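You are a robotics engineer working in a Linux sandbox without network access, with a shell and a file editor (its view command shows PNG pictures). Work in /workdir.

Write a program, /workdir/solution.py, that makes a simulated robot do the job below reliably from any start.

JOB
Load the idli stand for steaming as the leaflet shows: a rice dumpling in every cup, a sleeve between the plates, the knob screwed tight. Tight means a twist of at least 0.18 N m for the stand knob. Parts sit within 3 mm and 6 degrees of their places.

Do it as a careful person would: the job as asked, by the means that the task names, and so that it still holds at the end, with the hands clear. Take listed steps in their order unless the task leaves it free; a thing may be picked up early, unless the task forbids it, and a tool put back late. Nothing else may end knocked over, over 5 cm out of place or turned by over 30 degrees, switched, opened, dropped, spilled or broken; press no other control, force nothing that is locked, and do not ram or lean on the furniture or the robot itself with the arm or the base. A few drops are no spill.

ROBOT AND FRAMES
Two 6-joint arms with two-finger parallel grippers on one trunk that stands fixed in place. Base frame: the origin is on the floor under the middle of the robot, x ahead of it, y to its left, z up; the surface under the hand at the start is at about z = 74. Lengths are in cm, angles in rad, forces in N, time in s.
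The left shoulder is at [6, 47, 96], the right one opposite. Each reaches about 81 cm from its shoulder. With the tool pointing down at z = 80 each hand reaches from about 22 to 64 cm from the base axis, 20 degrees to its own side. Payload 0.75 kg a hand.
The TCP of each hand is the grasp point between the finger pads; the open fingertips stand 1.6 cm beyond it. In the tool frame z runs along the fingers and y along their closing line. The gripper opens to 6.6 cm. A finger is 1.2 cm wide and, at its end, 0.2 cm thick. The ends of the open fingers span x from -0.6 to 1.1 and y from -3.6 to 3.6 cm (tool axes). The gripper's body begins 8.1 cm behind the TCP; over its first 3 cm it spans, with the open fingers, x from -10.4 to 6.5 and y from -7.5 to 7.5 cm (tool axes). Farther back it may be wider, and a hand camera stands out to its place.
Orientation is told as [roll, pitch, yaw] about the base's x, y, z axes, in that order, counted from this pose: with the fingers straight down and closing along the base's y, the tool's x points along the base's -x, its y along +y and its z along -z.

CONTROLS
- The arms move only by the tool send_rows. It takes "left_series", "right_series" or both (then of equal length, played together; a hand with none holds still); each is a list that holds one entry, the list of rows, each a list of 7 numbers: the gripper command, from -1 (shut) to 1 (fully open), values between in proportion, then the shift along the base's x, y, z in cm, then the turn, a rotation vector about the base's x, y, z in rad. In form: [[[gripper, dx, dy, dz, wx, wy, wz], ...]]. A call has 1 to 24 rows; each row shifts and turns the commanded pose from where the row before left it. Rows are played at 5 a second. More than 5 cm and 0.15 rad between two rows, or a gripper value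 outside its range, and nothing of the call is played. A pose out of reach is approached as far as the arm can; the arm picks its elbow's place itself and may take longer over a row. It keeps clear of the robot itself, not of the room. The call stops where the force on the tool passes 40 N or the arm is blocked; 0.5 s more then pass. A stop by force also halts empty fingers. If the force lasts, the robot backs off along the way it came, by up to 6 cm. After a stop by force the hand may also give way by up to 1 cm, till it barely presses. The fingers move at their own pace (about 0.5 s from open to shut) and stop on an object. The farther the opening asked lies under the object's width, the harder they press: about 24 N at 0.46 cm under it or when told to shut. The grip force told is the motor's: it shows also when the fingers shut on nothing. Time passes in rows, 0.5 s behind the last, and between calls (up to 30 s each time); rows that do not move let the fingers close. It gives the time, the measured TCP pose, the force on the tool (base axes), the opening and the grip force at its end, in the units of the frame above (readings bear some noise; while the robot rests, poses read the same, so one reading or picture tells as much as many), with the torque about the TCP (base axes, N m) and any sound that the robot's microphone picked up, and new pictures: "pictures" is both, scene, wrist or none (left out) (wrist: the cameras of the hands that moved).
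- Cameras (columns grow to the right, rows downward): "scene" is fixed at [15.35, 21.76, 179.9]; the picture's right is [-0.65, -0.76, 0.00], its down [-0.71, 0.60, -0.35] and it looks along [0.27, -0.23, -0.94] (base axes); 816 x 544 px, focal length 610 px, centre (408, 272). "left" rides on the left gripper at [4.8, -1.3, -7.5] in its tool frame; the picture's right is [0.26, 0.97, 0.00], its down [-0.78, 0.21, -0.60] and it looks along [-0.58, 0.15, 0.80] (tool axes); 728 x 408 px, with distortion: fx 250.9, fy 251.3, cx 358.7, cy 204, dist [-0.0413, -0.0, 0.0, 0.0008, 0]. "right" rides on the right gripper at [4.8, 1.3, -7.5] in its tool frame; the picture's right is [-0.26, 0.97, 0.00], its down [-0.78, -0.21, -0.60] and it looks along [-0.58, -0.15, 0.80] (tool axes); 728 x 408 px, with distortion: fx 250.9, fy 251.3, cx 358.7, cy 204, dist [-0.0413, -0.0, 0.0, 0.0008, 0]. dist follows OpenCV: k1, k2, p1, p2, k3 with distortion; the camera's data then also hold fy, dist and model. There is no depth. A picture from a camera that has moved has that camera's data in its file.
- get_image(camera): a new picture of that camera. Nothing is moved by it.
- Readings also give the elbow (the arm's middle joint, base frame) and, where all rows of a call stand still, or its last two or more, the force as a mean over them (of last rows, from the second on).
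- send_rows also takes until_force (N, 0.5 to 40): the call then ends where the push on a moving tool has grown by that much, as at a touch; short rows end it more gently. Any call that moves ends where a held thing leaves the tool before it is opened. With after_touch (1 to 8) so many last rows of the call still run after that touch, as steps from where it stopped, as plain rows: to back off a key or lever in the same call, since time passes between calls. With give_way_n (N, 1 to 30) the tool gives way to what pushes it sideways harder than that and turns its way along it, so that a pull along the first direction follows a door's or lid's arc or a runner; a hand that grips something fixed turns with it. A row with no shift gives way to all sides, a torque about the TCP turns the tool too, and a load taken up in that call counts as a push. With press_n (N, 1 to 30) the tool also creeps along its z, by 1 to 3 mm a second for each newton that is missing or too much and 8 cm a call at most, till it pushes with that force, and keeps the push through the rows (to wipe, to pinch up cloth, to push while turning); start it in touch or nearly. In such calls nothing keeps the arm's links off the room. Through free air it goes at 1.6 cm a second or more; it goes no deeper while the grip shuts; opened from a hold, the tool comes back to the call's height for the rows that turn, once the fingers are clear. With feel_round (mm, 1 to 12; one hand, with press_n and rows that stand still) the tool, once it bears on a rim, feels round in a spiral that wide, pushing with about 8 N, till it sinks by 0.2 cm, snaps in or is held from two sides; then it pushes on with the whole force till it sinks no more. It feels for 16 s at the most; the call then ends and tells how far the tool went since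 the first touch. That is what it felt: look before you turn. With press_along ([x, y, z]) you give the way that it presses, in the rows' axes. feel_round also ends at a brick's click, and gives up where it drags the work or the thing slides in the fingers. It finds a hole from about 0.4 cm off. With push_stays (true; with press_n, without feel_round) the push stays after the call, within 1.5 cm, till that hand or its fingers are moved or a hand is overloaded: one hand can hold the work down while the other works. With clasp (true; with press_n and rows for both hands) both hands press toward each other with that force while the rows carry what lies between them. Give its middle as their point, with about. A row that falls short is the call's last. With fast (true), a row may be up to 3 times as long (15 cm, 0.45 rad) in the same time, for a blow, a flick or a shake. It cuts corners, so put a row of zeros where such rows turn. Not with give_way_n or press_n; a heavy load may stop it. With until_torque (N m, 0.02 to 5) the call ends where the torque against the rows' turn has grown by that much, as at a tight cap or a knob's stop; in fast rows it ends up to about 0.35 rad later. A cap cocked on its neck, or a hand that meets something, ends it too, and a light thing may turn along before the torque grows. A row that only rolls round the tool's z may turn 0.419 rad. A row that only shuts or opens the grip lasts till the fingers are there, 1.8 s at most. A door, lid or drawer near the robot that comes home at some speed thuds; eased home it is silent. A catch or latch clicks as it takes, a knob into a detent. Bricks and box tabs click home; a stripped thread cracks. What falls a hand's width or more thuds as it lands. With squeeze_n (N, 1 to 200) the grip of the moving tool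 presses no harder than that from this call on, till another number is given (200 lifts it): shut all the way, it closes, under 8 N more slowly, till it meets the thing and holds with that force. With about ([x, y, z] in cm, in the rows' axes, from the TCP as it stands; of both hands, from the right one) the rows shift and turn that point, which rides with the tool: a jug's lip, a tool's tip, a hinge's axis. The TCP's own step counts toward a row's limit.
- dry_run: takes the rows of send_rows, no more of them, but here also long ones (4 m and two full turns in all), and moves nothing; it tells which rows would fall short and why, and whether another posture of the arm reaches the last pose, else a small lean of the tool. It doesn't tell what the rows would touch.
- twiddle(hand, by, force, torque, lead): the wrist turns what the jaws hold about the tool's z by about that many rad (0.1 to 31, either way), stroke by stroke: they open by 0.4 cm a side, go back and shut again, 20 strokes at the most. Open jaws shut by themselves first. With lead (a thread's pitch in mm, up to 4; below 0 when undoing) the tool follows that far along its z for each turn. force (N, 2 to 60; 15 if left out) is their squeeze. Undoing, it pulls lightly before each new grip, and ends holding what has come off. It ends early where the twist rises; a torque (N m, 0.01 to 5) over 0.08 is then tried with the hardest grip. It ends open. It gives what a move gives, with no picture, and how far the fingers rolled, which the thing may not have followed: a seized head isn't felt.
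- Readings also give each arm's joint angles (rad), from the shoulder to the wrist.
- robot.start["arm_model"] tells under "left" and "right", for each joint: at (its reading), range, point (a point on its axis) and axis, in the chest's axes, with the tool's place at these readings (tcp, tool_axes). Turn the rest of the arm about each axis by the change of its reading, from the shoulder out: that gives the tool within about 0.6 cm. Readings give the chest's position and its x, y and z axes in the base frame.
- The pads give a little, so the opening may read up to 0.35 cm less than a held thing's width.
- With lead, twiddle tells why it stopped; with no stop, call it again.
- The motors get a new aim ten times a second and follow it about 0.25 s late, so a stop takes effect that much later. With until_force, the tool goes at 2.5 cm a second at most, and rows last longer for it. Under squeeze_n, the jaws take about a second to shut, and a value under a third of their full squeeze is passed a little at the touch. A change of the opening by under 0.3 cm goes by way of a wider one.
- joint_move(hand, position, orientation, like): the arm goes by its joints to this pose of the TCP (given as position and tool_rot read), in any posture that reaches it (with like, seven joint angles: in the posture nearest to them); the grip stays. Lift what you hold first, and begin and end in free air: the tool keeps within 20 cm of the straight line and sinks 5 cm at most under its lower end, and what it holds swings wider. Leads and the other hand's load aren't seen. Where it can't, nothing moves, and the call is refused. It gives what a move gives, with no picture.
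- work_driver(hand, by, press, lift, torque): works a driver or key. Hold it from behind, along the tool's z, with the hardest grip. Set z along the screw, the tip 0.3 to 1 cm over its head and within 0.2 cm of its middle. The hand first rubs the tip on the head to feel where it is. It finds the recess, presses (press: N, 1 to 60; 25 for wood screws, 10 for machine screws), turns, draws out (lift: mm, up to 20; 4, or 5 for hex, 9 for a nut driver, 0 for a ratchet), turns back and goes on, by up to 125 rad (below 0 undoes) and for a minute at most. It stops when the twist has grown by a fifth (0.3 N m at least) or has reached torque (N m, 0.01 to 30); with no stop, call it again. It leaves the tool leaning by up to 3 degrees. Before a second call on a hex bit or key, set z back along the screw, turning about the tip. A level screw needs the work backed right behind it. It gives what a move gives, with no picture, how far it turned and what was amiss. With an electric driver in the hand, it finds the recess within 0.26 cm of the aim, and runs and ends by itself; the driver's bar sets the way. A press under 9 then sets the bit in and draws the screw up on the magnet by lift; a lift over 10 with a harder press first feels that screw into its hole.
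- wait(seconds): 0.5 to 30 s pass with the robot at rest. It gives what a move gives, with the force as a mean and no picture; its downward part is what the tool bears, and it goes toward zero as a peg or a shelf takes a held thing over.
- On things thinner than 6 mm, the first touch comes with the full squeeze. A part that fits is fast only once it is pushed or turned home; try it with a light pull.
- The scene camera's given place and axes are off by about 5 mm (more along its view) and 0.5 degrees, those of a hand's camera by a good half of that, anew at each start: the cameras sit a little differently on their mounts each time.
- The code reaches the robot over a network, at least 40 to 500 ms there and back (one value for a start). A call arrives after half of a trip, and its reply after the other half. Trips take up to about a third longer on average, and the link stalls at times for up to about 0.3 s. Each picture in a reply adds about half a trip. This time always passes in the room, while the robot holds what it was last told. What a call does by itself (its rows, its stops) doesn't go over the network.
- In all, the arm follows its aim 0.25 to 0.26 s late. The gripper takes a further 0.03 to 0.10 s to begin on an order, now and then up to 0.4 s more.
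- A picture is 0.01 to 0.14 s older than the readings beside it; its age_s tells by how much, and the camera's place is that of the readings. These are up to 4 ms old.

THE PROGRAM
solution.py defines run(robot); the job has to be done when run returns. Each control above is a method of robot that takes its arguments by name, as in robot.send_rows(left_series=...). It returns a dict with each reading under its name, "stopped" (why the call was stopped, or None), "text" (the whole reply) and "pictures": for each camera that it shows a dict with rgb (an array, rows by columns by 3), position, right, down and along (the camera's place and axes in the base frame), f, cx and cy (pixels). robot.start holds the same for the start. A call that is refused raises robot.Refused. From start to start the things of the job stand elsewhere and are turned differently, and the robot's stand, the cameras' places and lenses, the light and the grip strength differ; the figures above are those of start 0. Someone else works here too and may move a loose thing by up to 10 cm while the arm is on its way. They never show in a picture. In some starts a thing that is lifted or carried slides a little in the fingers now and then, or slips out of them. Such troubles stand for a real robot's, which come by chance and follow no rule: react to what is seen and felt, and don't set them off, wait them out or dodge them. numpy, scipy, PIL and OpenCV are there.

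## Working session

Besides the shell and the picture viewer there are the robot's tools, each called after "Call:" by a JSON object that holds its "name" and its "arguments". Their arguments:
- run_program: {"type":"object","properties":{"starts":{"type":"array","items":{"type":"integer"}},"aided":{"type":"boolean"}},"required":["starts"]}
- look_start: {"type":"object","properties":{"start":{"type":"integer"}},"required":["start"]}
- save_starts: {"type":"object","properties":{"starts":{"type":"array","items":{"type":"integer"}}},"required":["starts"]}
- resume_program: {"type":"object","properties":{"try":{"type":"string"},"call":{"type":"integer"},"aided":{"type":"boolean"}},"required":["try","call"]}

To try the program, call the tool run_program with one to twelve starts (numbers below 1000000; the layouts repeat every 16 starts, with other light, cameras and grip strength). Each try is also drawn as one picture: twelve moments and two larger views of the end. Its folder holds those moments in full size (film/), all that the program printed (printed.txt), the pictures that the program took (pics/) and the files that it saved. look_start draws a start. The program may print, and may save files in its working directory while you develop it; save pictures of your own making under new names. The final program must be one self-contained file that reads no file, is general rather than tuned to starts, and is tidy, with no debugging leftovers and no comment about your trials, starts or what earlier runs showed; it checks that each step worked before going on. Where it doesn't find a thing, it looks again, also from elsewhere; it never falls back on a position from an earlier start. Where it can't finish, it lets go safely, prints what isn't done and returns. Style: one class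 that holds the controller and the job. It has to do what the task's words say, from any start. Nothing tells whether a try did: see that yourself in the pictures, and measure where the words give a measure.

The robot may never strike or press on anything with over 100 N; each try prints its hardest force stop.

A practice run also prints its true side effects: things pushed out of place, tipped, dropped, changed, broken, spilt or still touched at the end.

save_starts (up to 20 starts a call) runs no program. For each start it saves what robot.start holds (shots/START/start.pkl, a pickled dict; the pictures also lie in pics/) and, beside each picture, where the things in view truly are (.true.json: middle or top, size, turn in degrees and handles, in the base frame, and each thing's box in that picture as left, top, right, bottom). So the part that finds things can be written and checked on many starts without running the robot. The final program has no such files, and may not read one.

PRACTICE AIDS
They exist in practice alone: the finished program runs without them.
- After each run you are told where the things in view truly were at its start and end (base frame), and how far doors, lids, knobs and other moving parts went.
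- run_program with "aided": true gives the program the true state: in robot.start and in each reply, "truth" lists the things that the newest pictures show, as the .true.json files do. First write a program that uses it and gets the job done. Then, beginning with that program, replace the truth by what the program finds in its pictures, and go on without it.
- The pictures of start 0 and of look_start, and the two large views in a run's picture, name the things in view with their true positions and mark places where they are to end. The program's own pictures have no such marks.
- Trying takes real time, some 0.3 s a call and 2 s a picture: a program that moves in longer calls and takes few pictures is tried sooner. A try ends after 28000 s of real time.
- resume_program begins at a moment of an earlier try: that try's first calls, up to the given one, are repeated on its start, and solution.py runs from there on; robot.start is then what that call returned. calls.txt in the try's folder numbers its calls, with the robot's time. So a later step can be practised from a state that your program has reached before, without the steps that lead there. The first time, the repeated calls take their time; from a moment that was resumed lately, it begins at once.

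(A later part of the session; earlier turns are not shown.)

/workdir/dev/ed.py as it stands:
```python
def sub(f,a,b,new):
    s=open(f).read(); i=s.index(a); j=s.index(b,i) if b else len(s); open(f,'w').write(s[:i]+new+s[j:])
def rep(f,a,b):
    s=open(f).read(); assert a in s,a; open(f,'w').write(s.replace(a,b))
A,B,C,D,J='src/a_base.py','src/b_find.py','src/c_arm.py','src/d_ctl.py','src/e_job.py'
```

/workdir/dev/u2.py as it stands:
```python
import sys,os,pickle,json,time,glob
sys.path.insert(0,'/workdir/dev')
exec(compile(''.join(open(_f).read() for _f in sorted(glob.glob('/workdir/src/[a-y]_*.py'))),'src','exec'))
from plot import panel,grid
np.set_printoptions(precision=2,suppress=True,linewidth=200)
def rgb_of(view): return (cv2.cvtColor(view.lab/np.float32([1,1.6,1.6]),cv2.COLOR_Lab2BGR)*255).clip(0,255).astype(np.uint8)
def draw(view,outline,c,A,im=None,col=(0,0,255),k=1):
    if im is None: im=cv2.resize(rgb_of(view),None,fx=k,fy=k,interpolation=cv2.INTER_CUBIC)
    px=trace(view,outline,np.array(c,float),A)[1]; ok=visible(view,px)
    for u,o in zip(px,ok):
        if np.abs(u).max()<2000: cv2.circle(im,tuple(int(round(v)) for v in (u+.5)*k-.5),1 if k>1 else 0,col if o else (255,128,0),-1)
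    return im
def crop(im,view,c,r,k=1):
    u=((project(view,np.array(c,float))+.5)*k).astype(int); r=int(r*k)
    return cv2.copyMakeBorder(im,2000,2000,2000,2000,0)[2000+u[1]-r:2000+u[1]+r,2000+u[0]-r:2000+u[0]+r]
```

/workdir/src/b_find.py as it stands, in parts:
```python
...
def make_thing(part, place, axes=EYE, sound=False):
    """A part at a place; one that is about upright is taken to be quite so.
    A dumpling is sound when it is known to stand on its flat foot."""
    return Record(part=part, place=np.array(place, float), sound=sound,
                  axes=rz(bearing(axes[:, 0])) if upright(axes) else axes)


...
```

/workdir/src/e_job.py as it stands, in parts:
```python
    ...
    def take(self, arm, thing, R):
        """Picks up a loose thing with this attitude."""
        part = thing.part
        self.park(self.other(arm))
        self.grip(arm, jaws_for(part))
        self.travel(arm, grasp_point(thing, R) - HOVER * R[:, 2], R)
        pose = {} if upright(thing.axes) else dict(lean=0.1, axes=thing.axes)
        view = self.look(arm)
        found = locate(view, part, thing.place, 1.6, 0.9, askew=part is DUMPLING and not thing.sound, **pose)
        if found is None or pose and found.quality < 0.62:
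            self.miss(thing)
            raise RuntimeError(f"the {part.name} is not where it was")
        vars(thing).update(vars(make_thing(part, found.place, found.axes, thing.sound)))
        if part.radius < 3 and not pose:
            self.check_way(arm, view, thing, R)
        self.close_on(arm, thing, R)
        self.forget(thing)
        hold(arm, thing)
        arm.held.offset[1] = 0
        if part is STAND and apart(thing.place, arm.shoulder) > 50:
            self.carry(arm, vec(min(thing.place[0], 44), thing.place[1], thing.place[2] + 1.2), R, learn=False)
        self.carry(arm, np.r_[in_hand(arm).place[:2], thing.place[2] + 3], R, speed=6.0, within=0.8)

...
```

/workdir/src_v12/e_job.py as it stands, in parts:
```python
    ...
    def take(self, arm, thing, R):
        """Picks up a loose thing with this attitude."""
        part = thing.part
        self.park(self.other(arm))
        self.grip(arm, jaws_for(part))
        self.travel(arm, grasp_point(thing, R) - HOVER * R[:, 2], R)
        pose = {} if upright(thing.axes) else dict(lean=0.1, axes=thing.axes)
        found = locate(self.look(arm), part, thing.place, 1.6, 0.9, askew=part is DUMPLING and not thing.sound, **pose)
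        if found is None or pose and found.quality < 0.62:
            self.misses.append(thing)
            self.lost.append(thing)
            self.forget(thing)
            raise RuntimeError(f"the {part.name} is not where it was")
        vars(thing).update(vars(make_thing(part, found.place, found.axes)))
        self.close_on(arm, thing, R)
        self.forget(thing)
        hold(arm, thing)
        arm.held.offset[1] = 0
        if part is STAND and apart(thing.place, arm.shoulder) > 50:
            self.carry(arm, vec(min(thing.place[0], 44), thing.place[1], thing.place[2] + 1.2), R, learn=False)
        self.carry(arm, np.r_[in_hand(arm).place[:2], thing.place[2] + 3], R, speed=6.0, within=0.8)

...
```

```bash
cd /workdir; python3 - <<'EOF'
import sys; sys.path.insert(0,'dev')
from ed import *
rep(J,"make_thing(part, found.place, found.axes, thing.sound)))","make_thing(part, found.place, found.axes)))")
EOF
cat mk.sh; for f in dev/e6.py dev/e1[0-5].py; do echo "--- $f"; cut -c1-200 $f | head -42; done 2>/dev/null | head -150; sed -n 95,125p dev/dbg.py | cut -c1-240
```

```text
#!/bin/bash
# usage: mk.sh experiment.py [state.pkl]
cd /workdir
cat src/[a-y]_*.py dev/dbg.py > solution.py
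if [ -n "$2" ]; then python3 -c "import base64,sys;print('BLOB=base64.b64decode(%r)'%base64.b64encode(open('$2','rb').read()))" >> solution.py; fi
cat $1 >> solution.py
python3 -c "import solution"
--- dev/e6.py
def run(robot):
    r=SPY[0]=Spy(robot); x=IdliLoader(r); L,R=x.arms; VERBOSE[0]=1; CAP[0]=2200
    try:
        x.work()
        mark(x,'end')
    except Exception as e: print('END',[f.name for f in traceback.extract_tb(e.__traceback__)],repr(e))
    dump()
--- dev/e10.py
def run(robot):
    x=restore(robot,BLOB); L,R=x.arms; VERBOSE[0]=2
    TRACE[0]=('left',['stand'])
    f=x.play
    def play(arm,path,*a,**k):
        r=f(arm,path,*a,**k)
        print('   goal',np.round(path[-1],3).tolist(),'q',np.round(arm.q,3).tolist(),'cmd',np.round(arm.command,3).tolist(),'p',arm.p,'bias',np.round(arm.bias,3).tolist(),x.robot.last['left_torque'])
        return r
    x.play=play
    try:
        arm, stand = x.left, x.seek(STAND)[0]
        x.take(arm, stand, x.best_attitude(arm, stand, [48], (-30, -40, -20, 30))[1])
    except Exception as e: print('END',[f.name for f in traceback.extract_tb(e.__traceback__)],repr(e))
    x.look(L); print(tr(x,'stand')); x.overview(); dump()
--- dev/e11.py
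def run(robot):
    x=restore(robot,BLOB); L,R=x.arms; VERBOSE[0]=1; arm=R
    x.stack.pop()
    def T(l):
        o=x.robot.last; a=tall(x)
        print(l,'#%d t=%.1f'%(x.robot.n,o['time']),arm.p,'q5 %.3f/%.3f'%(arm.q[5],arm.command[5]),'w',arm.width,'F',o['right_ft_force'],'M',o['right_torque'][2],[t[1:] for t in a if t[0] in('knob','st
    def roll(to,rate=0.4,**k):
        by=to-arm.command[5]; n=int(abs(by)/rate)+1; ax=forward(arm,arm.command)[1][:,2]
        o=x.send(arm,[np.r_[0,0,0,ax*by/n]]*n,**k)
        if o['stopped']: arm.command=arm.q.copy()
        else: arm.command=np.r_[arm.command[:5],to]
        return o['stopped']
    try:
        A=attitude(bearing(x.stand.place - arm.shoulder), 0)
        x.look(L); T('start'); print([t['name'] for t in x.robot.truth])
        x.carry(arm,x.rod_top()+0.6*UP,A,speed=2.0,within=0.1); T('over')
        for h in (0.2,-0.2,-0.6,-0.8):
            x.carry(arm,x.rod_top()+h*UP,A,speed=1.5,learn=False); T('down %.1f %s'%(h,in_hand(arm).place))
        p0=arm.p.copy(); arm.held=None; arm.load=0
        for k in range(14):
            s=roll(2.7,until_torque=0.12); T('stroke %d'%k)
            if s: break
            x.grip(arm,4.0); roll(-2.7); T('   back')
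            p0[2]-=0.08
            q=joints_for(arm,np.r_[p0],arm.R)
            x.move(arm,p0,arm.R,speed=2.0,learn=False,relax=True); x.grip(arm,0); T('   shut')
        x.look(L); mark(x,'snug')
        for k in range(8):
            if arm.command[5]>2.9: break
            roll(arm.command[5]+0.06); T('tight %d'%k)
        x.look(L)
    except Exception as e: print('END',[f.name for f in traceback.extract_tb(e.__traceback__)],repr(e))
    dump()
--- dev/e12.py
def run(robot):
    r=SPY[0]=Spy(robot); x=IdliLoader(r); L,R=x.arms; VERBOSE[0]=1
    rng=np.random.default_rng(int(abs(robot.start['left_position'][0]*1000+robot.start['right_position'][1]*77))); D=[]
    def small(): return [t for t in r.truth if 'sleeve' in t['name'] or 'knob' in t['name']]
    def keep(kind,v,**k): D.append(dict(kind=kind,n=v.n,hidden=np.packbits(v.hidden),truth=small(),all=r.truth,**k))
    try:
        for a in x.arms: x.jump(a,joints_for(a,*x.rest_pose(a)))
        x.calibrate(); x.take_stock()
        x.seek(SLEEVE); x.seek(KNOB)
        todo=[t for t in x.loose if t.part in (SLEEVE,KNOB)]
        x.park(R); keep('over',x.overview())
        for t in todo:
          try:
            mark(x,'drop '+t.part.name)
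            A=x.best_attitude(R,t,[42,45,48,51,54] if t.part is SLEEVE else [25,35,45])[1]
            x.take(R,t,A)
            s=rng.uniform(.1,.8); at=t.place*(1-s)+vec(33,-16,0)*s; at[2]=80+14*s
            A=attitude(bearing(at-R.shoulder)+deg(20),math.acos(-A[2,2]))
            x.travel(R,at-A@R.held.offset,A)
            q=R.q.copy(); q[5]+=rng.choice([-1,1])*rng.uniform(.2,.7); x.play(R,[q],10)
            at=in_hand(R).place; R.held=None; R.load=0; x.grip(R,5); x.call('wait',seconds=1.0)
            x.park(R); keep('over',x.overview(),at=at,part=t.part.name); print('DROP',t.part.name,at,small())
            g=vec(at[0],at[1],BOARD)
            for tilt,dist,turns in ((0,16,(0,)),(12,15,(-50,50)),(35,13,(25,))):
                for v in x.views(R,g,tilt,dist,turns): keep('far',v,at=at,part=t.part.name); print('  seen',[(t['name'],t['centre'],t['yaw'],t['tilt']) for t in small()])
            c=[u for d in D[-5:] if d.get('part')==t.part.name for u in d['truth'] if t.part.name in u['name']]
            if c:
                g=vec(*min(c,key=lambda u:apart(u['centre'],at))['centre'])
                for tilt,dist,turns in ((10,6,(-30,)),(35,6,(30,))):
                    for v in x.views(R,g,tilt,dist,turns): keep('near',v,at=at,part=t.part.name)
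          except RuntimeError as e:
            print('Trouble',e); x.free(R)
    except Exception as e: print('END',[f.name for f in traceback.extract_tb(e.__traceback__)],repr(e))
    dump(); pickle.dump(D,open('drops.pkl','wb'))
--- dev/e13.py
def run(robot):
    r=SPY[0]=Spy(robot); x=IdliLoader(r); L,R=x.arms; VERBOSE[0]=1; CAP[0]=560
    rng=np.random.default_rng(int(abs(robot.start['left_position'][0]*1000+robot.start['right_position'][1]*77)))
    def small(): return [(t['name'],t['centre'],t['yaw'],t['tilt']) for t in r.truth if 'sleeve' in t['name'] or 'knob' in t['name']]
    try:
        x.prepare()
        for part,tilts in ((SLEEVE,(42,45,48,51,54)),(KNOB,[0])):
            mark(x,'drop '+part.name)
            try:
                A=x.fetch(part,tilts); t=in_hand(R)
                s=rng.uniform(.1,.8); at=t.place*(1-s)+vec(33,-16,0)*s; at[2]=80+14*s
                A=attitude(bearing(at-R.shoulder)+deg(20),math.acos(-A[2,2]))
                x.travel(R,at-A@R.held.offset,A)
                q=R.q.copy(); q[5]+=rng.choice([-1,1])*rng.uniform(.5,1.3); x.play(R,[q],10)
                if part is KNOB:
                    q=R.q.copy(); q[4]-=rng.uniform(0.2,1.3); x.play(R,[q],10)
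                t=in_hand(R); R.held=None; R.load=0; x.grip(R,5); x.call('wait',seconds=1.0); x.lost.append(t)
                print('DROP',part.name,t.place)
            except RuntimeError as e: print('Trouble',e)
            others=[t for t in x.loose if t.part is part]
            for k in range(4):
                try:
                    x.recover(); print('after recover',[(t.part.name,t.place,t.axes[:,2]) for t in x.loose if t.part is part],small())
                    seek=x.seek
                    x.seek=lambda p:[t for t in seek(p) if all(t is not o for o in others)] or seek(p)
                    try: x.fetch(part,tilts)
                    finally: del x.seek
                    x.inspect(R); print('FETCHED',part.name,r.t,in_hand(R).axes[:,2],small())
                    x.set_aside(R); break
                except RuntimeError as e: print('Trouble',e)
    except Exception as e: print('END',[f.name for f in traceback.extract_tb(e.__traceback__)],repr(e))
    dump()
--- dev/e14.py
PL=[]; VAR=[0]
def near(x,name,at,r):
    c=[t for t in x.robot.truth or [] if name in t['name'] and norm(vec(*t['centre'])-at)<r]
    return c and (*c[0]['centre'],c[0]['yaw'],c[0]['tilt']) or None
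def fill_cup(self,arm,cup,R):
    rise=self.find_stand(arm); cup=self.cup_at(cup); rec=dict(var=VAR[0]%3,n=self.robot.n,R=R,cup=cup.copy(),rise=rise); PL.append(rec)
    mid=self.on_stand(PLATE)[-1].place+1.6*UP; T=lambda:(near(self,'dumpl',cup+2*UP,2.6),near(self,'idli plate',mid,2))
    self.carry(arm,cup+(rise+DROP)*UP,R,speed=5.0,within=0.1,relax=True)
    rec['est1']=in_hand(arm).place-cup-rise*UP
    keep=pickle.dumps([(t.place,t.axes) for t in self.stack+[self.stand]])
    v=self.inspect(arm); rec['before']=T(); rec['n2']=v.n; rec['tool']=(arm.p.copy(),arm.R.copy()); rec['cam']=v.position
    f=self.measure_plate(v,0.6)
    if f: rec['est2']=in_hand(arm).place-self.cup_at(cup)-(f.place[2]-self.on_stand(PLATE)[-1].place[2])*UP; rec['q2']=(f.quality,f.seen)
    for t,(p,a) in zip(self.stack+[self.stand],pickle.loads(keep)): t.place,t.axes=p,a
    arm.held,arm.load=None,0.0
    self.grip(arm,arm.width+0.9); rec['open']=T()
    self.move(arm,arm.p-HOVER*arm.R[:,2],arm.R,speed=6.0); rec['after']=T()
    self.stack.append(make_thing(DUMPLING,cup))
    s=self.sits(self.look(arm),DUMPLING,cup,rise); rec['after2']=T(); rec['est3']=s and s.place-cup
    if not self.empty_cups() or not s: self.review()
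IdliLoader.fill_cup=fill_cup
_ad=IdliLoader.add_dumpling
def add_dumpling(self):
    global DROP
def _enc(t): return t and dict(vars(t),part=t.part.name)
def _dec(t): return t and Record(**{'sound':True,**t,'part':PARTS[t['part']]})
def state(x):
    return pickle.dumps(dict(n=x.robot.n,arms=[dict(vars(a),held=_enc(a.held)) for a in x.arms],scene_error=x.scene_error,tight=x.tight,settled=x.settled,touch_ups=x.touch_ups,turnings=x.turnings,ready=x.ready,**{k:[_enc(t) for t in getattr
def restore(robot,blob):
    d=pickle.loads(blob); x=object.__new__(IdliLoader); x.robot=SPY[0]=Spy(robot,d['n']); x.scene_error=d['scene_error']; x.tight=d.get('tight',False); x.settled=d.get('settled',0); x.touch_ups=d.get('touch_ups',0); x.turnings=d.get('turnin
    x.arms=x.left,x.right=tuple(Record(**{'snags':0,'barred':[],**a,'held':_dec(a['held'])}) for a in d['arms'])
    for k in ('loose','stack','misses','lost'): setattr(x,k,[_dec(t) for t in d.get(k,[])])
    return x
def mark(x,label):
    print('== #%d t=%.0f %s'%(x.robot.n,x.robot.t,label)); open('state_%d.pkl'%x.robot.n,'wb').write(state(x))
def dump(): pickle.dump((VIEWS,FITS),open('fits.pkl','wb'))

def tall(x): return [(t['name'].split()[-1][:5],*t['centre'],t['yaw'],t['tilt']) for t in x.robot.truth or [] if apart(t['centre'],SITE)<9]
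def _step(name):
    g=getattr(IdliLoader,name)
    def f(self):
        mark(self,name)
        try: g(self)
        finally: print('T',tall(self))
    f.__name__=name; setattr(IdliLoader,name,f)
for _n in 'bring_stand add_plate add_dumpling centre_dumpling lift_out turn_plate add_sleeve add_knob tighten recover'.split():
    if hasattr(IdliLoader,_n): _step(_n)
```

```bash
cd /workdir && ls && cp -r src src_v13 && wc -l src/*.py && diff -r src_v12 src | head -300
```

```text
dev
mk.sh
pics
runs
shots
solution.py
src
src_v1
src_v10
src_v11
src_v12
src_v2
src_v3
src_v4
src_v5
src_v6
src_v7
src_v8
src_v9
start0
  376 src/a_base.py
  286 src/b_find.py
  237 src/c_arm.py
  238 src/d_ctl.py
  787 src/e_job.py
    4 src/z_run.py
 1928 total
diff -r src_v12/a_base.py src/a_base.py
49c49
< PATIENCE = 1000
---
> PATIENCE = 2000
diff -r src_v12/b_find.py src/b_find.py
19c19
<         radius, middle = 0.4, middle_of(thing)
---
>         radius, middle = 1.0 if part is KNOB else 0.4, middle_of(thing)
diff -r src_v12/d_ctl.py src/d_ctl.py
11c11
<         self.misses = []  # what was taken for a part and not found from close by
---
>         self.misses = []  # where a close look differed from what was known
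diff -r src_v12/e_job.py src/e_job.py
14a15,20
>     def miss(self, thing):
>         """Notes that a close look differs from what was known at a thing's place, so that it is searched."""
>         self.misses.append(thing)
>         self.lost.append(thing)
>         self.forget(thing)
> 
33c39,40
<             doubted = sum(t.part is f.part and apart(middle_of(f), middle_of(t)) < 1.5 for t in self.misses) > 1
---
>             alike = [t for t in self.misses if t.part is f.part and upright(t.axes) == upright(f.axes)]
>             doubted = sum(apart(middle_of(f), middle_of(t)) < 1.5 for t in alike) > 1
137a145,159
>     def check_way(self, arm, view, thing, R):
>         """Makes sure that no small part stands where none is known, in the way of the fingers to a thing."""
>         view = hide(view, [hull for t in self.loose + self.stack for hull in hulls_of(t)])
>         for part in (DUMPLING, SLEEVE, KNOB):
>             found = locate(view, part, thing.place, 5.0, 0.5)
>             if (found and found.quality > 0.78 and found.seen > 0.6
>                     and all(apart(found.place, t.place) > 2.5 for t in self.loose + self.misses)):
>                 self.loose.append(found)
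>                 blocked = self.ease(arm, thing, R) < 0
>                 self.forget(found)
>                 if blocked:
>                     self.loose = [t for t in self.loose if t is thing or t.part is not part or part is DUMPLING]
>                     self.miss(found)
>                     raise RuntimeError(f"a {part.name} is in the way")
> 
145c167,168
<         found = locate(self.look(arm), part, thing.place, 1.6, 0.9, askew=part is DUMPLING and not thing.sound, **pose)
---
>         view = self.look(arm)
>         found = locate(view, part, thing.place, 1.6, 0.9, askew=part is DUMPLING and not thing.sound, **pose)
147,149c170
<             self.misses.append(thing)
<             self.lost.append(thing)
<             self.forget(thing)
---
>             self.miss(thing)
151a173,174
>         if part.radius < 3 and not pose:
>             self.check_way(arm, view, thing, R)
211c234
<         """Sets one of these things on a free patch, upright if that can be done; else a dumpling that hems it in."""
---
>         """Sets one of these things on a free patch, upright if that can be done; else a part that hems it in."""
222,225c245,248
<         for dumpling in [] if options else self.loose:
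<             distance = min(apart(dumpling.place, middle_of(t)) for t in things)
<             if dumpling.part is DUMPLING and 0 < distance < 9:
<                 ease, R = self.best_attitude(self.right, dumpling, (12, 20, 28, 36))
---
>         for other in [] if options else without(self.loose, things):
>             distance = min(apart(other.place, middle_of(t)) for t in things)
>             if other.part.radius < 3 and upright(other.axes) and distance < 9:
>                 ease, R = self.best_attitude(self.right, other, range(12, 53, 8))
227c250
<                     options.append((-distance, self.right, dumpling, R))
---
>                     options.append((-distance, self.right, other, R))
```

```bash
cd /workdir && cat dev/e6.py && cat mk.sh && cat dev/mock.py
```

```text
def run(robot):
    r=SPY[0]=Spy(robot); x=IdliLoader(r); L,R=x.arms; VERBOSE[0]=1; CAP[0]=2200
    try:
        x.work()
        mark(x,'end')
    except Exception as e: print('END',[f.name for f in traceback.extract_tb(e.__traceback__)],repr(e))
    dump()
#!/bin/bash
# usage: mk.sh experiment.py [state.pkl]
cd /workdir
cat src/[a-y]_*.py dev/dbg.py > solution.py
if [ -n "$2" ]; then python3 -c "import base64,sys;print('BLOB=base64.b64decode(%r)'%base64.b64encode(open('$2','rb').read()))" >> solution.py; fi
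cat $1 >> solution.py
python3 -c "import solution"
# planning check with an ideal arm and ideal eyes
import sys; sys.path.insert(0,'/workdir/dev')
import u2; from u2 import *
import traceback
def world(s):
    st=pickle.load(open(f'/workdir/shots/{s}/start.pkl','rb')); T={}
    for c in ('scene','left','right'):
        for t in json.load(open(f'/workdir/shots/{s}/pics/000_{c}.true.json'))['things']: T[tuple(t['centre'])]=t
    W=[]
    for t in T.values():
        for p in (STAND,PLATE,DUMPLING,SLEEVE,KNOB):
            if p.name in t['name'].split()[-1]: W.append(make_thing(p,(*t['centre'][:2],t['foot_top_z'][0]),rz(deg(t['yaw']-45)),True))
    sl=[t.place for t in W if t.part is SLEEVE]; ds=[t.place for t in W if t.part is DUMPLING]
    y0=max(d[1] for d in ds)
    for x in (56.8,50.3,43.7):
        for k in range(4):
            p=vec(x,y0-1-6.4*k,BOARD)
            if sum(t.part is DUMPLING for t in W)<12 and all(apart(p,t.place)>4.8 for t in W): W.append(make_thing(DUMPLING,p,EYE,True))
    if not any(t.part is KNOB for t in W): W.append(make_thing(KNOB,(65,min(p[1] for p in sl)-6.5,BOARD)))
    return st,W
def test(s,verbose=False):
    st,W=world(s); u2.measure_mount=lambda v:(np.zeros(3),.1)
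    x=IdliLoader(Record(start=st,Refused=KeyError)); info=Record(gap=9,len=0,where='')
    def play(arm,path,speed,**k):
        info.len+=len(timed(arm,path,speed))/5+.7
        if speed>10:
            g=x.gaps(arm,path).min()
            if g<info.gap: info.gap,info.where=g,info.step
        set_joints(arm,path[-1]); arm.command=arm.q; return True
    def grip(arm,o,**k): arm.opening=o; arm.width=o if o else info.part.width-.08
    take=x.take
    def take2(arm,t,R):
        info.part=t.part; e=x.ease(arm,t,R)
        if e<.8 or verbose: print('   ease',info.step,t.part.name,t.place,round(e,2),'yaw %.0f tilt %.0f'%(np.degrees(bearing(R[:,2])),np.degrees(math.acos(-R[2,2]))))
        take(arm,t,R)
    def lower(arm,place,R,first=1): x.move(arm,place-R@arm.held.offset,R)
    trav=x.travel
    def travel(arm,p,R):
        try: trav(arm,p,R)
        except RuntimeError:
            g=joints_for(arm,p,R); o=x.other(arm); print('   travel',arm.p,arm.q,'->',p,'yaw %.0f tilt %.0f'%(np.degrees(bearing(R[:,2])),np.degrees(math.acos(-R[2,2]))),g,inverse(arm,p,R),g is not None and (x.gaps(arm,[arm.q,g]),gap_to_posts(arm_balls(arm,g),x.posts())),'other',o.p); raise
    x.travel=travel
    pics=x.pictures
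    def pictures(arm,poses):
        if len(poses)==2 and poses[0][1][2,2]<-.9:
            ok=[x.route(arm,*p) is not None for p in poses]
            if not all(ok): print('   gauge',len(x.stack),ok)
        return pics(arm,poses)
    x.pictures=pictures
    x.play,x.grip,x.take,x.lower=play,grip,take2,lower
    x.look=lambda arm:Record(position=camera_pose(arm,arm.q,arm.error)[0]); u2.hide=lambda v,b:v
    info.await_plate=False
    u2.locate=lambda view,part,guess,reach,height=0,lean=0,axes=None,lenient=0,askew=0:None if part is PLATE and reach==2 and height==.6 and not info.await_plate else (reach==2 and setattr(info,'await_plate',False)) or Record(part=part,place=guess.copy(),axes=axes if axes is not None else info.axes(guess,part),quality=1,seen=1)
    u2.dumpling_in=lambda v,c:Record(place=c,seen=1)
    u2.offset_in_cup=lambda v,c:np.zeros(3)
    def axes(g,part):
        n=[t for t in W if t.part is part and apart(t.place,g)<1]
        return n[0].axes if n else info.last
    info.axes=axes; rel=x.release
    def release(arm,*a): info.last=in_hand(arm).axes if arm.held else info.last; rel(arm,*a)
    x.release=release; info.last=EYE
    u2.locate_rod=lambda v,f,l:Record(place=f+ROD_TOP*UP)
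    x.close0=x.close_on
    def close_on(arm,t,R): info.part=t.part; x.close0(arm,t,R)
    x.close_on=close_on
    x.call=lambda *a,**k:dict(text='',stopped=None); x.send=lambda *a,**k:dict(text='',stopped=None)
    for a in x.arms: set_joints(a,joints_for(a,*x.rest_pose(a)))
    x.loose=list(W); t0=time.time(); x.sits=lambda v,part,place,rise:next((make_thing(part,place,EYE,True) for t in x.stack if t.part is part and apart(t.place,place)<.5 and abs(t.place[2]-place[2])<.9),None)
    def roll(arm,angle):
        set_joints(arm,np.r_[arm.q[:5],angle]); arm.command=arm.q; info.rolls+=1
        return .4 if info.rolls>85 else 0
    info.rolls=0; x.roll=roll; x.jump=lambda *a:None; x.ready=True
    try:
        while x.next_step():
            info.step=x.next_step().__name__+str(len(x.stack))
            if 'add_plate' in info.step: info.await_plate=True
            x.next_step()()
    except Exception as e: print('  FAIL',info.step,[f.name for f in traceback.extract_tb(e.__traceback__)][1:],repr(e))
    print(s,'gap %.2f'%info.gap,info.where,'time %.0f cpu %.0f'%(info.len,time.time()-t0))
if __name__=='__main__':
    for s in eval(sys.argv[1]): test(s,len(sys.argv)>2)
```

```bash
cd /workdir && cat src/a_base.py
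```

```text
"""Loads the idli stand as its leaflet shows: three plates, each filled with four dumplings,
the middle one staggered, a sleeve between each two, and the knob screwed tight on top.

Lengths are in cm and angles in rad. A part's place is the middle of its foot.
"""
import itertools
import math
from types import SimpleNamespace as Record

import cv2
import numpy as np
from scipy.ndimage import gaussian_filter1d, map_coordinates
from scipy.optimize import least_squares

deg = math.radians
TAU = 2 * math.pi
EYE, UP = np.eye(3), np.array([0.0, 0.0, 1.0])
DOWN, MIRROR = np.diag([-1.0, 1.0, -1.0]), np.diag([1.0, -1.0, 1.0])

# The table and the parts.
TABLE, BOARD = 74.0, 74.9
BASE_RADIUS, COLLAR_TOP, ROD_RADIUS, ROD_TOP = 6.2, 1.8, 0.4, 16.3
PLATE_RADIUS, BEAD, DECK, HUB_RADIUS, HUB_TOP, CUP_RADIUS, CUP_CIRCLE = 7.66, 0.2, 1.41, 1.09, 3.2, 2.53, 4.5
DUMPLING_RADIUS, DUMPLING_HALF, DUMPLING_MIDDLE, CUP_FLOOR = 1.88, 1.79, 1.58, 0.25
SLEEVE_RADIUS, SLEEVE_TOP = 1.1, 1.8
KNOB_RADIUS, KNOB_STEM, KNOB_NECK, KNOB_TOP = 1.55, 1.0, 1.75, 3.0
THREAD, THREAD_RADIUS, PITCH = 1.3, 0.35, 0.125

# A dumpling's profile (radius, height over its middle) from the rim of its flat foot up,
# and the tilts in degrees at which it can come to rest.
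DUMPLING_PROFILE = np.array([(0.92, -1.7), (1.58, -1.04), (1.83, -0.51), (1.91, 0), (1.84, 0.46),
                             (1.66, 0.87), (1.36, 1.25), (0.97, 1.54), (0.42, 1.75)])
DUMPLING_TILTS = (0, 45, 64, 82, 99, 113, 128, 143, 159, 180)

# A dumpling's lit side looks wider than its shaded one, by this share for each step of lightness.
GLOW = 0.0018

# The arms: link lengths, joint friction as a dead band, and sag under their own weight.
UPPER_ARM, FOREARM, HAND, ELBOW_BEND = math.hypot(30, 6), 30.0, 20.0, math.atan2(6, 30)
DEAD_BAND = np.array([2.3, 19.0, 8.5, 2.3, 3.3, 3.5]) * 1e-3
SAG = np.array([[0, 14, 0, 0, 0, 0], [0, 14, 6, 0, 0, 0], [0, 7, -4, 10, 15, 0]]).T * 1e-3
YIELD = np.array([0, 0.5, 0.5, 1.0, 1.0, 0]) * 1e-4
OPEN, HOVER, DROP, STROKE = 6.6, 4.5, 0.5, 2.7

# The wrist's torque (N m, its friction included) at which the knob begins to bear, and is tight.
SNUG, TIGHT = 0.12, 0.3

# After so many seconds with nothing more on the stand, the job is given up.
PATIENCE = 2000

# The stand is loaded where both arms reach it well.
SITE = np.array([31.0, -2.0, TABLE])

# The table and the robot's platform, as wide posts (x, y, radius, top, rounding).
FURNITURE = [(0, 0, 200, TABLE, 0), (-1e4, 0, 1e4 + 19.5, 82.5, 1.1)]


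# ---------------------------------------------------------------- geometry

def vec(*values):
    return np.array(values, float)


def norm(v):
    return float(np.linalg.norm(v))


def wrap(angle, period=TAU):
    return (angle + period / 2) % period - period / 2


def rot(vector):
    return cv2.Rodrigues(np.array(vector, float))[0]


def rotvec(R):
    axis = vec(R[2, 1] - R[1, 2], R[0, 2] - R[2, 0], R[1, 0] - R[0, 1]) / 2
    sine = norm(axis)
    return axis if sine < 1e-9 else axis * math.atan2(sine, (np.trace(R) - 1) / 2) / sine


def ry(angle):
    c, s = math.cos(angle), math.sin(angle)
    return np.array([[c, 0, s], [0, 1, 0], [-s, 0, c]])


def rz(angle):
    c, s = math.cos(angle), math.sin(angle)
    return np.array([[c, -s, 0], [s, c, 0], [0, 0, 1]])


def bearing(v):
    return math.atan2(v[1], v[0])


def heading(angle):
    return vec(math.cos(angle), math.sin(angle), 0)


def apart(a, b):
    """The level distance between two places."""
    return math.hypot(a[0] - b[0], a[1] - b[1])


def attitude(yaw, tilt):
    """Tool axes with the fingers raised by tilt from straight down, toward the bearing yaw."""
    return rz(yaw) @ ry(-tilt) @ DOWN


# ---------------------------------------------------------------- kinematics

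def links(q):
    """The frames of turret, upper arm, forearm and tool of a right arm."""
    turret = rz(q[0])
    fore = turret @ ry(q[1] + q[2])
    return turret, turret @ ry(q[1] + ELBOW_BEND), fore, fore @ rz(q[3]) @ ry(q[4]) @ rz(q[5])


def forward(arm, q):
    _, upper, fore, tool = links(q)
    p = UPPER_ARM * upper[:, 2] + FOREARM * fore[:, 2] + HAND * tool[:, 2]
    return arm.shoulder + arm.side @ p, arm.side @ tool @ arm.side


def inverse(arm, p, R):
    """The joint angles for a tool pose, elbow up; None where it is out of reach."""
    R = arm.side @ R @ arm.side
    wrist = arm.side @ (p - arm.shoulder) - HAND * R[:, 2]
    cosine = (wrist @ wrist - UPPER_ARM ** 2 - FOREARM ** 2) / (2 * UPPER_ARM * FOREARM)
    if abs(cosine) > 1:
        return None
    elbow = math.acos(cosine)
    lift = (math.atan2(math.hypot(wrist[0], wrist[1]), wrist[2])
            - math.atan2(FOREARM * math.sin(elbow), UPPER_ARM + FOREARM * cosine))
    W = (rz(bearing(wrist)) @ ry(lift + elbow)).T @ R
    return vec(bearing(wrist), lift - ELBOW_BEND, elbow + ELBOW_BEND, math.atan2(W[1, 2], W[0, 2]),
               math.acos(np.clip(W[2, 2], -1, 1)), math.atan2(W[2, 1], -W[2, 0]))


def levers(q):
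    """For each joint, the torque arm of a unit weight at the end of each unit link."""
    turret, upper, fore, tool = links(q)
    axes = np.array([UP, turret[:, 1], turret[:, 1], fore[:, 2], fore @ rz(q[3])[:, 1], tool[:, 2]])
    table = np.zeros((6, 3))
    for column, (link, joints) in enumerate(((upper[:, 2], 2), (fore[:, 2], 3), (tool[:, 2], 6))):
        table[:joints, column] = axes[:joints, 0] * link[1] - axes[:joints, 1] * link[0]
    return table


# ---------------------------------------------------------------- outlines of the parts
# An outline takes the camera's place in the part's frame; it gives edge points and tangents.

def ring(radius, z, count, at=(0, 0), middle=0.0, span=TAU):
    a = middle + span * ((np.arange(count) + 0.5) / count - 0.5)
    return (np.c_[at[0] + radius * np.cos(a), at[1] + radius * np.sin(a), np.full(count, z)],
            np.c_[-np.sin(a), np.cos(a), np.zeros(count)])


def spread(radius, eye):
    """Half the angle over which an upright cylinder's side is seen."""
    return math.acos(min(1.0, radius / max(math.hypot(eye[0], eye[1]), 1e-6)))


def flanks(radius, low, high, count, eye):
    z = np.linspace(low, high, count)[:, None] * UP
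    return (np.vstack([radius * heading(bearing(eye) + s * spread(radius, eye)) + z for s in (1, -1)]),
            np.tile(UP, (2 * count, 1)))


def cylinder(radius, low, high, eye, whole_face=False):
    """A cylinder's silhouette, with all of the edge of the end that faces the camera if asked."""
    near = 2 * spread(radius, eye)
    pieces = [flanks(radius, low + 0.2, high - 0.2, int(3.5 * (high - low)) * (near > 0), eye)]
    for z, facing in ((low, eye[2] < low), (high, eye[2] > high)):
        middle, span = (bearing(-eye), TAU - near * (not whole_face)) if facing else (bearing(eye), near)
        pieces.append(ring(radius, z, int(4.7 * radius * span), middle=middle, span=span))
    return join(*pieces)


def clear_of(outline, radius, low, high, eye):
    """The part of an outline whose lines of sight miss a cylinder."""
    sights = outline[0] - eye
    sights /= np.linalg.norm(sights, axis=1, keepdims=True)
    line = outline[0] + np.linspace(-4, 4, 60)[:, None, None] * sights
    inside = (np.hypot(line[..., 0], line[..., 1]) < radius) & (line[..., 2] > low) & (line[..., 2] < high)
    return tuple(array[~inside.any(0)] for array in outline)


def join(*pieces):
    return np.vstack([p[0] for p in pieces]), np.vstack([p[1] for p in pieces])


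def cup_places():
    return [CUP_CIRCLE * heading(k * TAU / 4) for k in range(4)]


def rim_outline(eye):
    """The outer edge of a plate's rolled rim."""
    points, tangents = ring(PLATE_RADIUS - BEAD, DECK - 0.04, 96)
    out = np.cross(tangents, points - eye)
    out *= np.sign((out * points)[:, :2].sum(1, keepdims=True)) / np.linalg.norm(out, axis=1, keepdims=True)
    return points + BEAD * out, tangents


def plate_outline(eye):
    inner_rim = [ring(PLATE_RADIUS - BEAD + 0.02, DECK, 64)] if norm(eye) < 16 else []
    return join(rim_outline(eye), *inner_rim, ring(HUB_RADIUS - 0.04, HUB_TOP, 24),
                *[ring(CUP_RADIUS, DECK, 28, cup) for cup in cup_places()])


def dumpling_outline(eye):
    size = vec(DUMPLING_RADIUS, DUMPLING_RADIUS, DUMPLING_HALF)
    e = (eye - DUMPLING_MIDDLE * UP) / size
    far = max(norm(e), 1.01)
    e = e / norm(e)
    u = np.cross(e, vec(0.31, 0.53, 0.11))
    u /= norm(u)
    v = np.cross(e, u)
    t = np.arange(40)[:, None] * TAU / 40
    edge = e / far + math.sqrt(1 - far ** -2) * (u * np.cos(t) + v * np.sin(t))
    return edge * size + DUMPLING_MIDDLE * UP, (v * np.cos(t) - u * np.sin(t)) * size


def sleeve_outline(eye):
    return cylinder(SLEEVE_RADIUS, 0, SLEEVE_TOP, eye, whole_face=True)


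def knob_outline(eye):
    head, stem = (KNOB_RADIUS, KNOB_NECK, KNOB_TOP, eye), (KNOB_STEM, 0, KNOB_NECK, eye)
    return join(clear_of(cylinder(*head), *stem), clear_of(cylinder(*stem), *head))


def stand_outline(eye):
    return join(ring(BASE_RADIUS, 0.4, 72), flanks(ROD_RADIUS, COLLAR_TOP + 0.5, ROD_TOP - 0.3, 20, eye))


def finger_outline(eye):
    """The inner, end and outer edges of both open fingers, in the tool's frame."""
    corners = np.array([(-1.785, 0.45, -3.0), (-0.145, 0, 1.505), (0.85, 0.03, 1.595), (1.425, 1.535, -1.5)])
    fingers = [(corners + [0, OPEN / 2, 0]) * [1, s, 1] for s in (1, -1)]
    return join(*[(np.linspace(a, b, count + 2)[1:-1], np.tile((b - a) / norm(b - a), (count, 1)))
                  for finger in fingers for a, b, count in zip(finger, finger[1:], (14, 6, 12))])


# ---------------------------------------------------------------- pictures

def camera_axes(picture):
    u, _, vt = np.linalg.svd(np.array([picture["right"], picture["down"], picture["along"]], float))
    return u @ vt


def make_view(picture, position, axes):
    """A picture with its camera (axes as rows), prepared for finding edges."""
    lab = cv2.cvtColor(picture["rgb"].astype(np.float32) / 255, cv2.COLOR_RGB2Lab)
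    return Record(position=position, axes=axes, tensors={},
                  focal=vec(picture["f"], picture.get("fy", picture["f"])),
                  centre=vec(picture["cx"], picture["cy"]) - 0.5,
                  lens=np.array(picture.get("dist", np.zeros(5)), float),
                  lab=cv2.GaussianBlur(lab * np.float32([1, 1.6, 1.6]), (0, 0), 0.6),
                  hidden=np.zeros(lab.shape[:2], np.uint8))


def project(view, points):
    local = (points - view.position) @ view.axes.T
    x = local[..., :2] / np.maximum(local[..., 2:], 1e-3)
    r2, k = np.minimum((x * x).sum(-1, keepdims=True), 5.0), view.lens
    bent = x * (1 + r2 * (k[0] + r2 * (k[1] + r2 * k[4])))
    bent += 2 * x * (x[..., :1] * k[3] + x[..., 1:] * k[2]) + r2 * k[[3, 2]]
    return bent * view.focal + view.centre


def hide(view, bodies, margin=3):
    """The view without the pixels that these convex bodies (sets of points) cover."""
    hidden = view.hidden.copy()
    for body in bodies:
        body = body[(body - view.position) @ view.axes[2] > 0.5]
        if len(body) > 2:
            hull = cv2.convexHull(project(view, body).clip(-3000, 3000).round().astype(np.int32))
            cv2.fillConvexPoly(hidden, hull, 1)
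            cv2.polylines(hidden, [hull], True, 1, 2 * margin)
    return Record(**{**vars(view), "hidden": hidden})


def visible(view, pixels):
    rows, columns = view.hidden.shape
    u = np.clip(pixels[..., 0], 0, columns - 1).astype(int)
    v = np.clip(pixels[..., 1], 0, rows - 1).astype(int)
    return (u > 1) & (u < columns - 2) & (v > 1) & (v < rows - 2) & (view.hidden[v, u] == 0)


def sample(image, pixels):
    pixels = pixels.astype(np.float32)
    return cv2.remap(image, pixels[..., 0], pixels[..., 1], cv2.INTER_LINEAR, borderMode=cv2.BORDER_REPLICATE)


def trace(view, outline, place, axes):
    """An outline's points (from the part's place), their pixels, and its normals in the picture."""
    points, tangents = outline(axes.T @ (view.position - place))
    points = points @ axes.T
    pixels = project(view, place + points)
    along = project(view, place + points + 0.01 * tangents @ axes.T) - pixels
    along /= np.linalg.norm(along, axis=1, keepdims=True) + 1e-12
    return points, pixels, along[:, ::-1] * [1, -1]


def edge_score(view, pixels, normals, blur):
    """From 0 to 1: how well each row of pixels lies on edges that run across the normals."""
    if blur not in view.tensors:
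        smooth = cv2.GaussianBlur(view.lab, (0, 0), blur)
        gx, gy = (cv2.Sobel(smooth, -1, dx, 1 - dx, scale=blur / 8) for dx in (1, 0))
        view.tensors[blur] = np.dstack([(gx * gx).sum(2), (gx * gy).sum(2), (gy * gy).sum(2)])
    t, (nx, ny) = sample(view.tensors[blur], pixels), normals.T
    across = np.maximum(nx * nx * t[..., 0] + 2 * nx * ny * t[..., 1] + ny * ny * t[..., 2], 0)
    along = np.maximum(t[..., 0] + t[..., 2] - across, 0)
    strength, seen = np.maximum(np.sqrt(across) - 1.5 * np.sqrt(along), 0), visible(view, pixels)
    return (seen * strength / (strength + 1.5)).sum(-1) / np.maximum(seen.sum(-1), 0.6 * len(normals))


def scan(view, outline, place, axes, reach, height=0.0):
    """Scores a grid of places around a guess; gives the places, their scores and the grid's step."""
    points, _, normals = trace(view, outline, place, axes)
    scale = view.focal[0] / norm(place - view.position)
    step = max(2 / scale, reach / 16)
    level, upright = (np.arange(-round(r / step), round(r / step) + 1) * step for r in (reach, height))
    places = place + np.stack(np.meshgrid(level, level, upright), -1).reshape(-1, 3)
    blur, skip = round(np.clip(1.4 * step * scale, 2, 8)) / 2, max(1, len(points) // 90)
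    return places, edge_score(view, project(view, places[:, None] + points[::skip]), normals[::skip], blur), step


def peaks(places, scores, spacing, count):
    found = []
    while len(found) < count and scores.max() > 0:
        best = int(np.argmax(scores))
        found.append(places[best])
        scores = np.where(np.linalg.norm(places - places[best], axis=1) < spacing, 0, scores)
    return found


def nearest_edges(view, pixels, normals, width):
    """Each pixel's offset along its normal to the best edge within width, and that edge's weight."""
    steps = np.arange(-width - 1, width + 1.01, 0.5)
    line, along = pixels[:, None] + steps[:, None] * normals[:, None], normals[:, None, ::-1] * [-1, 1]
    profile = sum(sample(view.lab, line + k * along) for k in (-1, 0, 1)) / 3
    slope, steps = np.linalg.norm(profile[:, 2:] - profile[:, :-2], axis=2), steps[2:-2]
    is_peak = (slope[:, 1:-1] >= slope[:, :-2]) & (slope[:, 1:-1] >= slope[:, 2:])
    best = np.argmax(np.sqrt(slope[:, 1:-1]) * is_peak * np.exp(-0.5 * (steps / width) ** 2), 1)
    row = np.arange(len(best))
    a, b, c = (slope[row, best + k] for k in range(3))
    offset = steps[best] + 0.25 * np.clip((a - c) / np.minimum(a - 2 * b + c, -1e-6), -1, 1)
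    return offset, visible(view, pixels) * is_peak[row, best] * b * b / (b * b + 4)


def fit(view, outline, place, axes, doubt, widths=(5, 3, 2, 2), start=None, slack=0.0):
    """Fits an outline to the picture's edges. doubt: how far off the guess may be, in three
    shifts and three turns. slack: how far the true edges may stray from the outline.
    The result's quality is the share of the visible outline that lies on edges."""
    slack *= view.focal[0] / norm(place - view.position)
    doubt = np.maximum(np.array(doubt, float), 1e-6)
    change = np.zeros(6) if start is None else np.r_[start - place, 0, 0, 0]
    for width in widths:
        at = place + change[:3]
        points, pixels, normals = trace(view, outline, at, rot(change[3:]) @ axes)
        offset, weight = nearest_edges(view, pixels, normals, width + slack)
        motions = list(EYE) + [np.cross(axis, points) for axis in EYE]
        J = np.stack([((project(view, at + points + 1e-3 * m) - pixels) * normals).sum(1)
                      for m in motions], 1) * 1e3 * doubt
        step = np.zeros(6)
        for _ in range(5):
            w = weight / (1 + ((offset - J @ step) / (0.3 * width + slack)) ** 2) ** 2
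            H = J.T @ (J * w[:, None]) + np.eye(6)
            step = np.linalg.solve(H, J.T @ (w * offset) - change / doubt)
        change = change + step * doubt
    seen = visible(view, pixels)
    return Record(place=place + change[:3], axes=rot(change[3:]) @ axes, seen=seen.mean(),
                  quality=(weight * (np.abs(offset - J @ step) < 0.9 + slack)).sum() / max(seen.sum(), 0.3 * len(seen)),
                  cov=np.linalg.inv(H) * np.outer(doubt, doubt))
```

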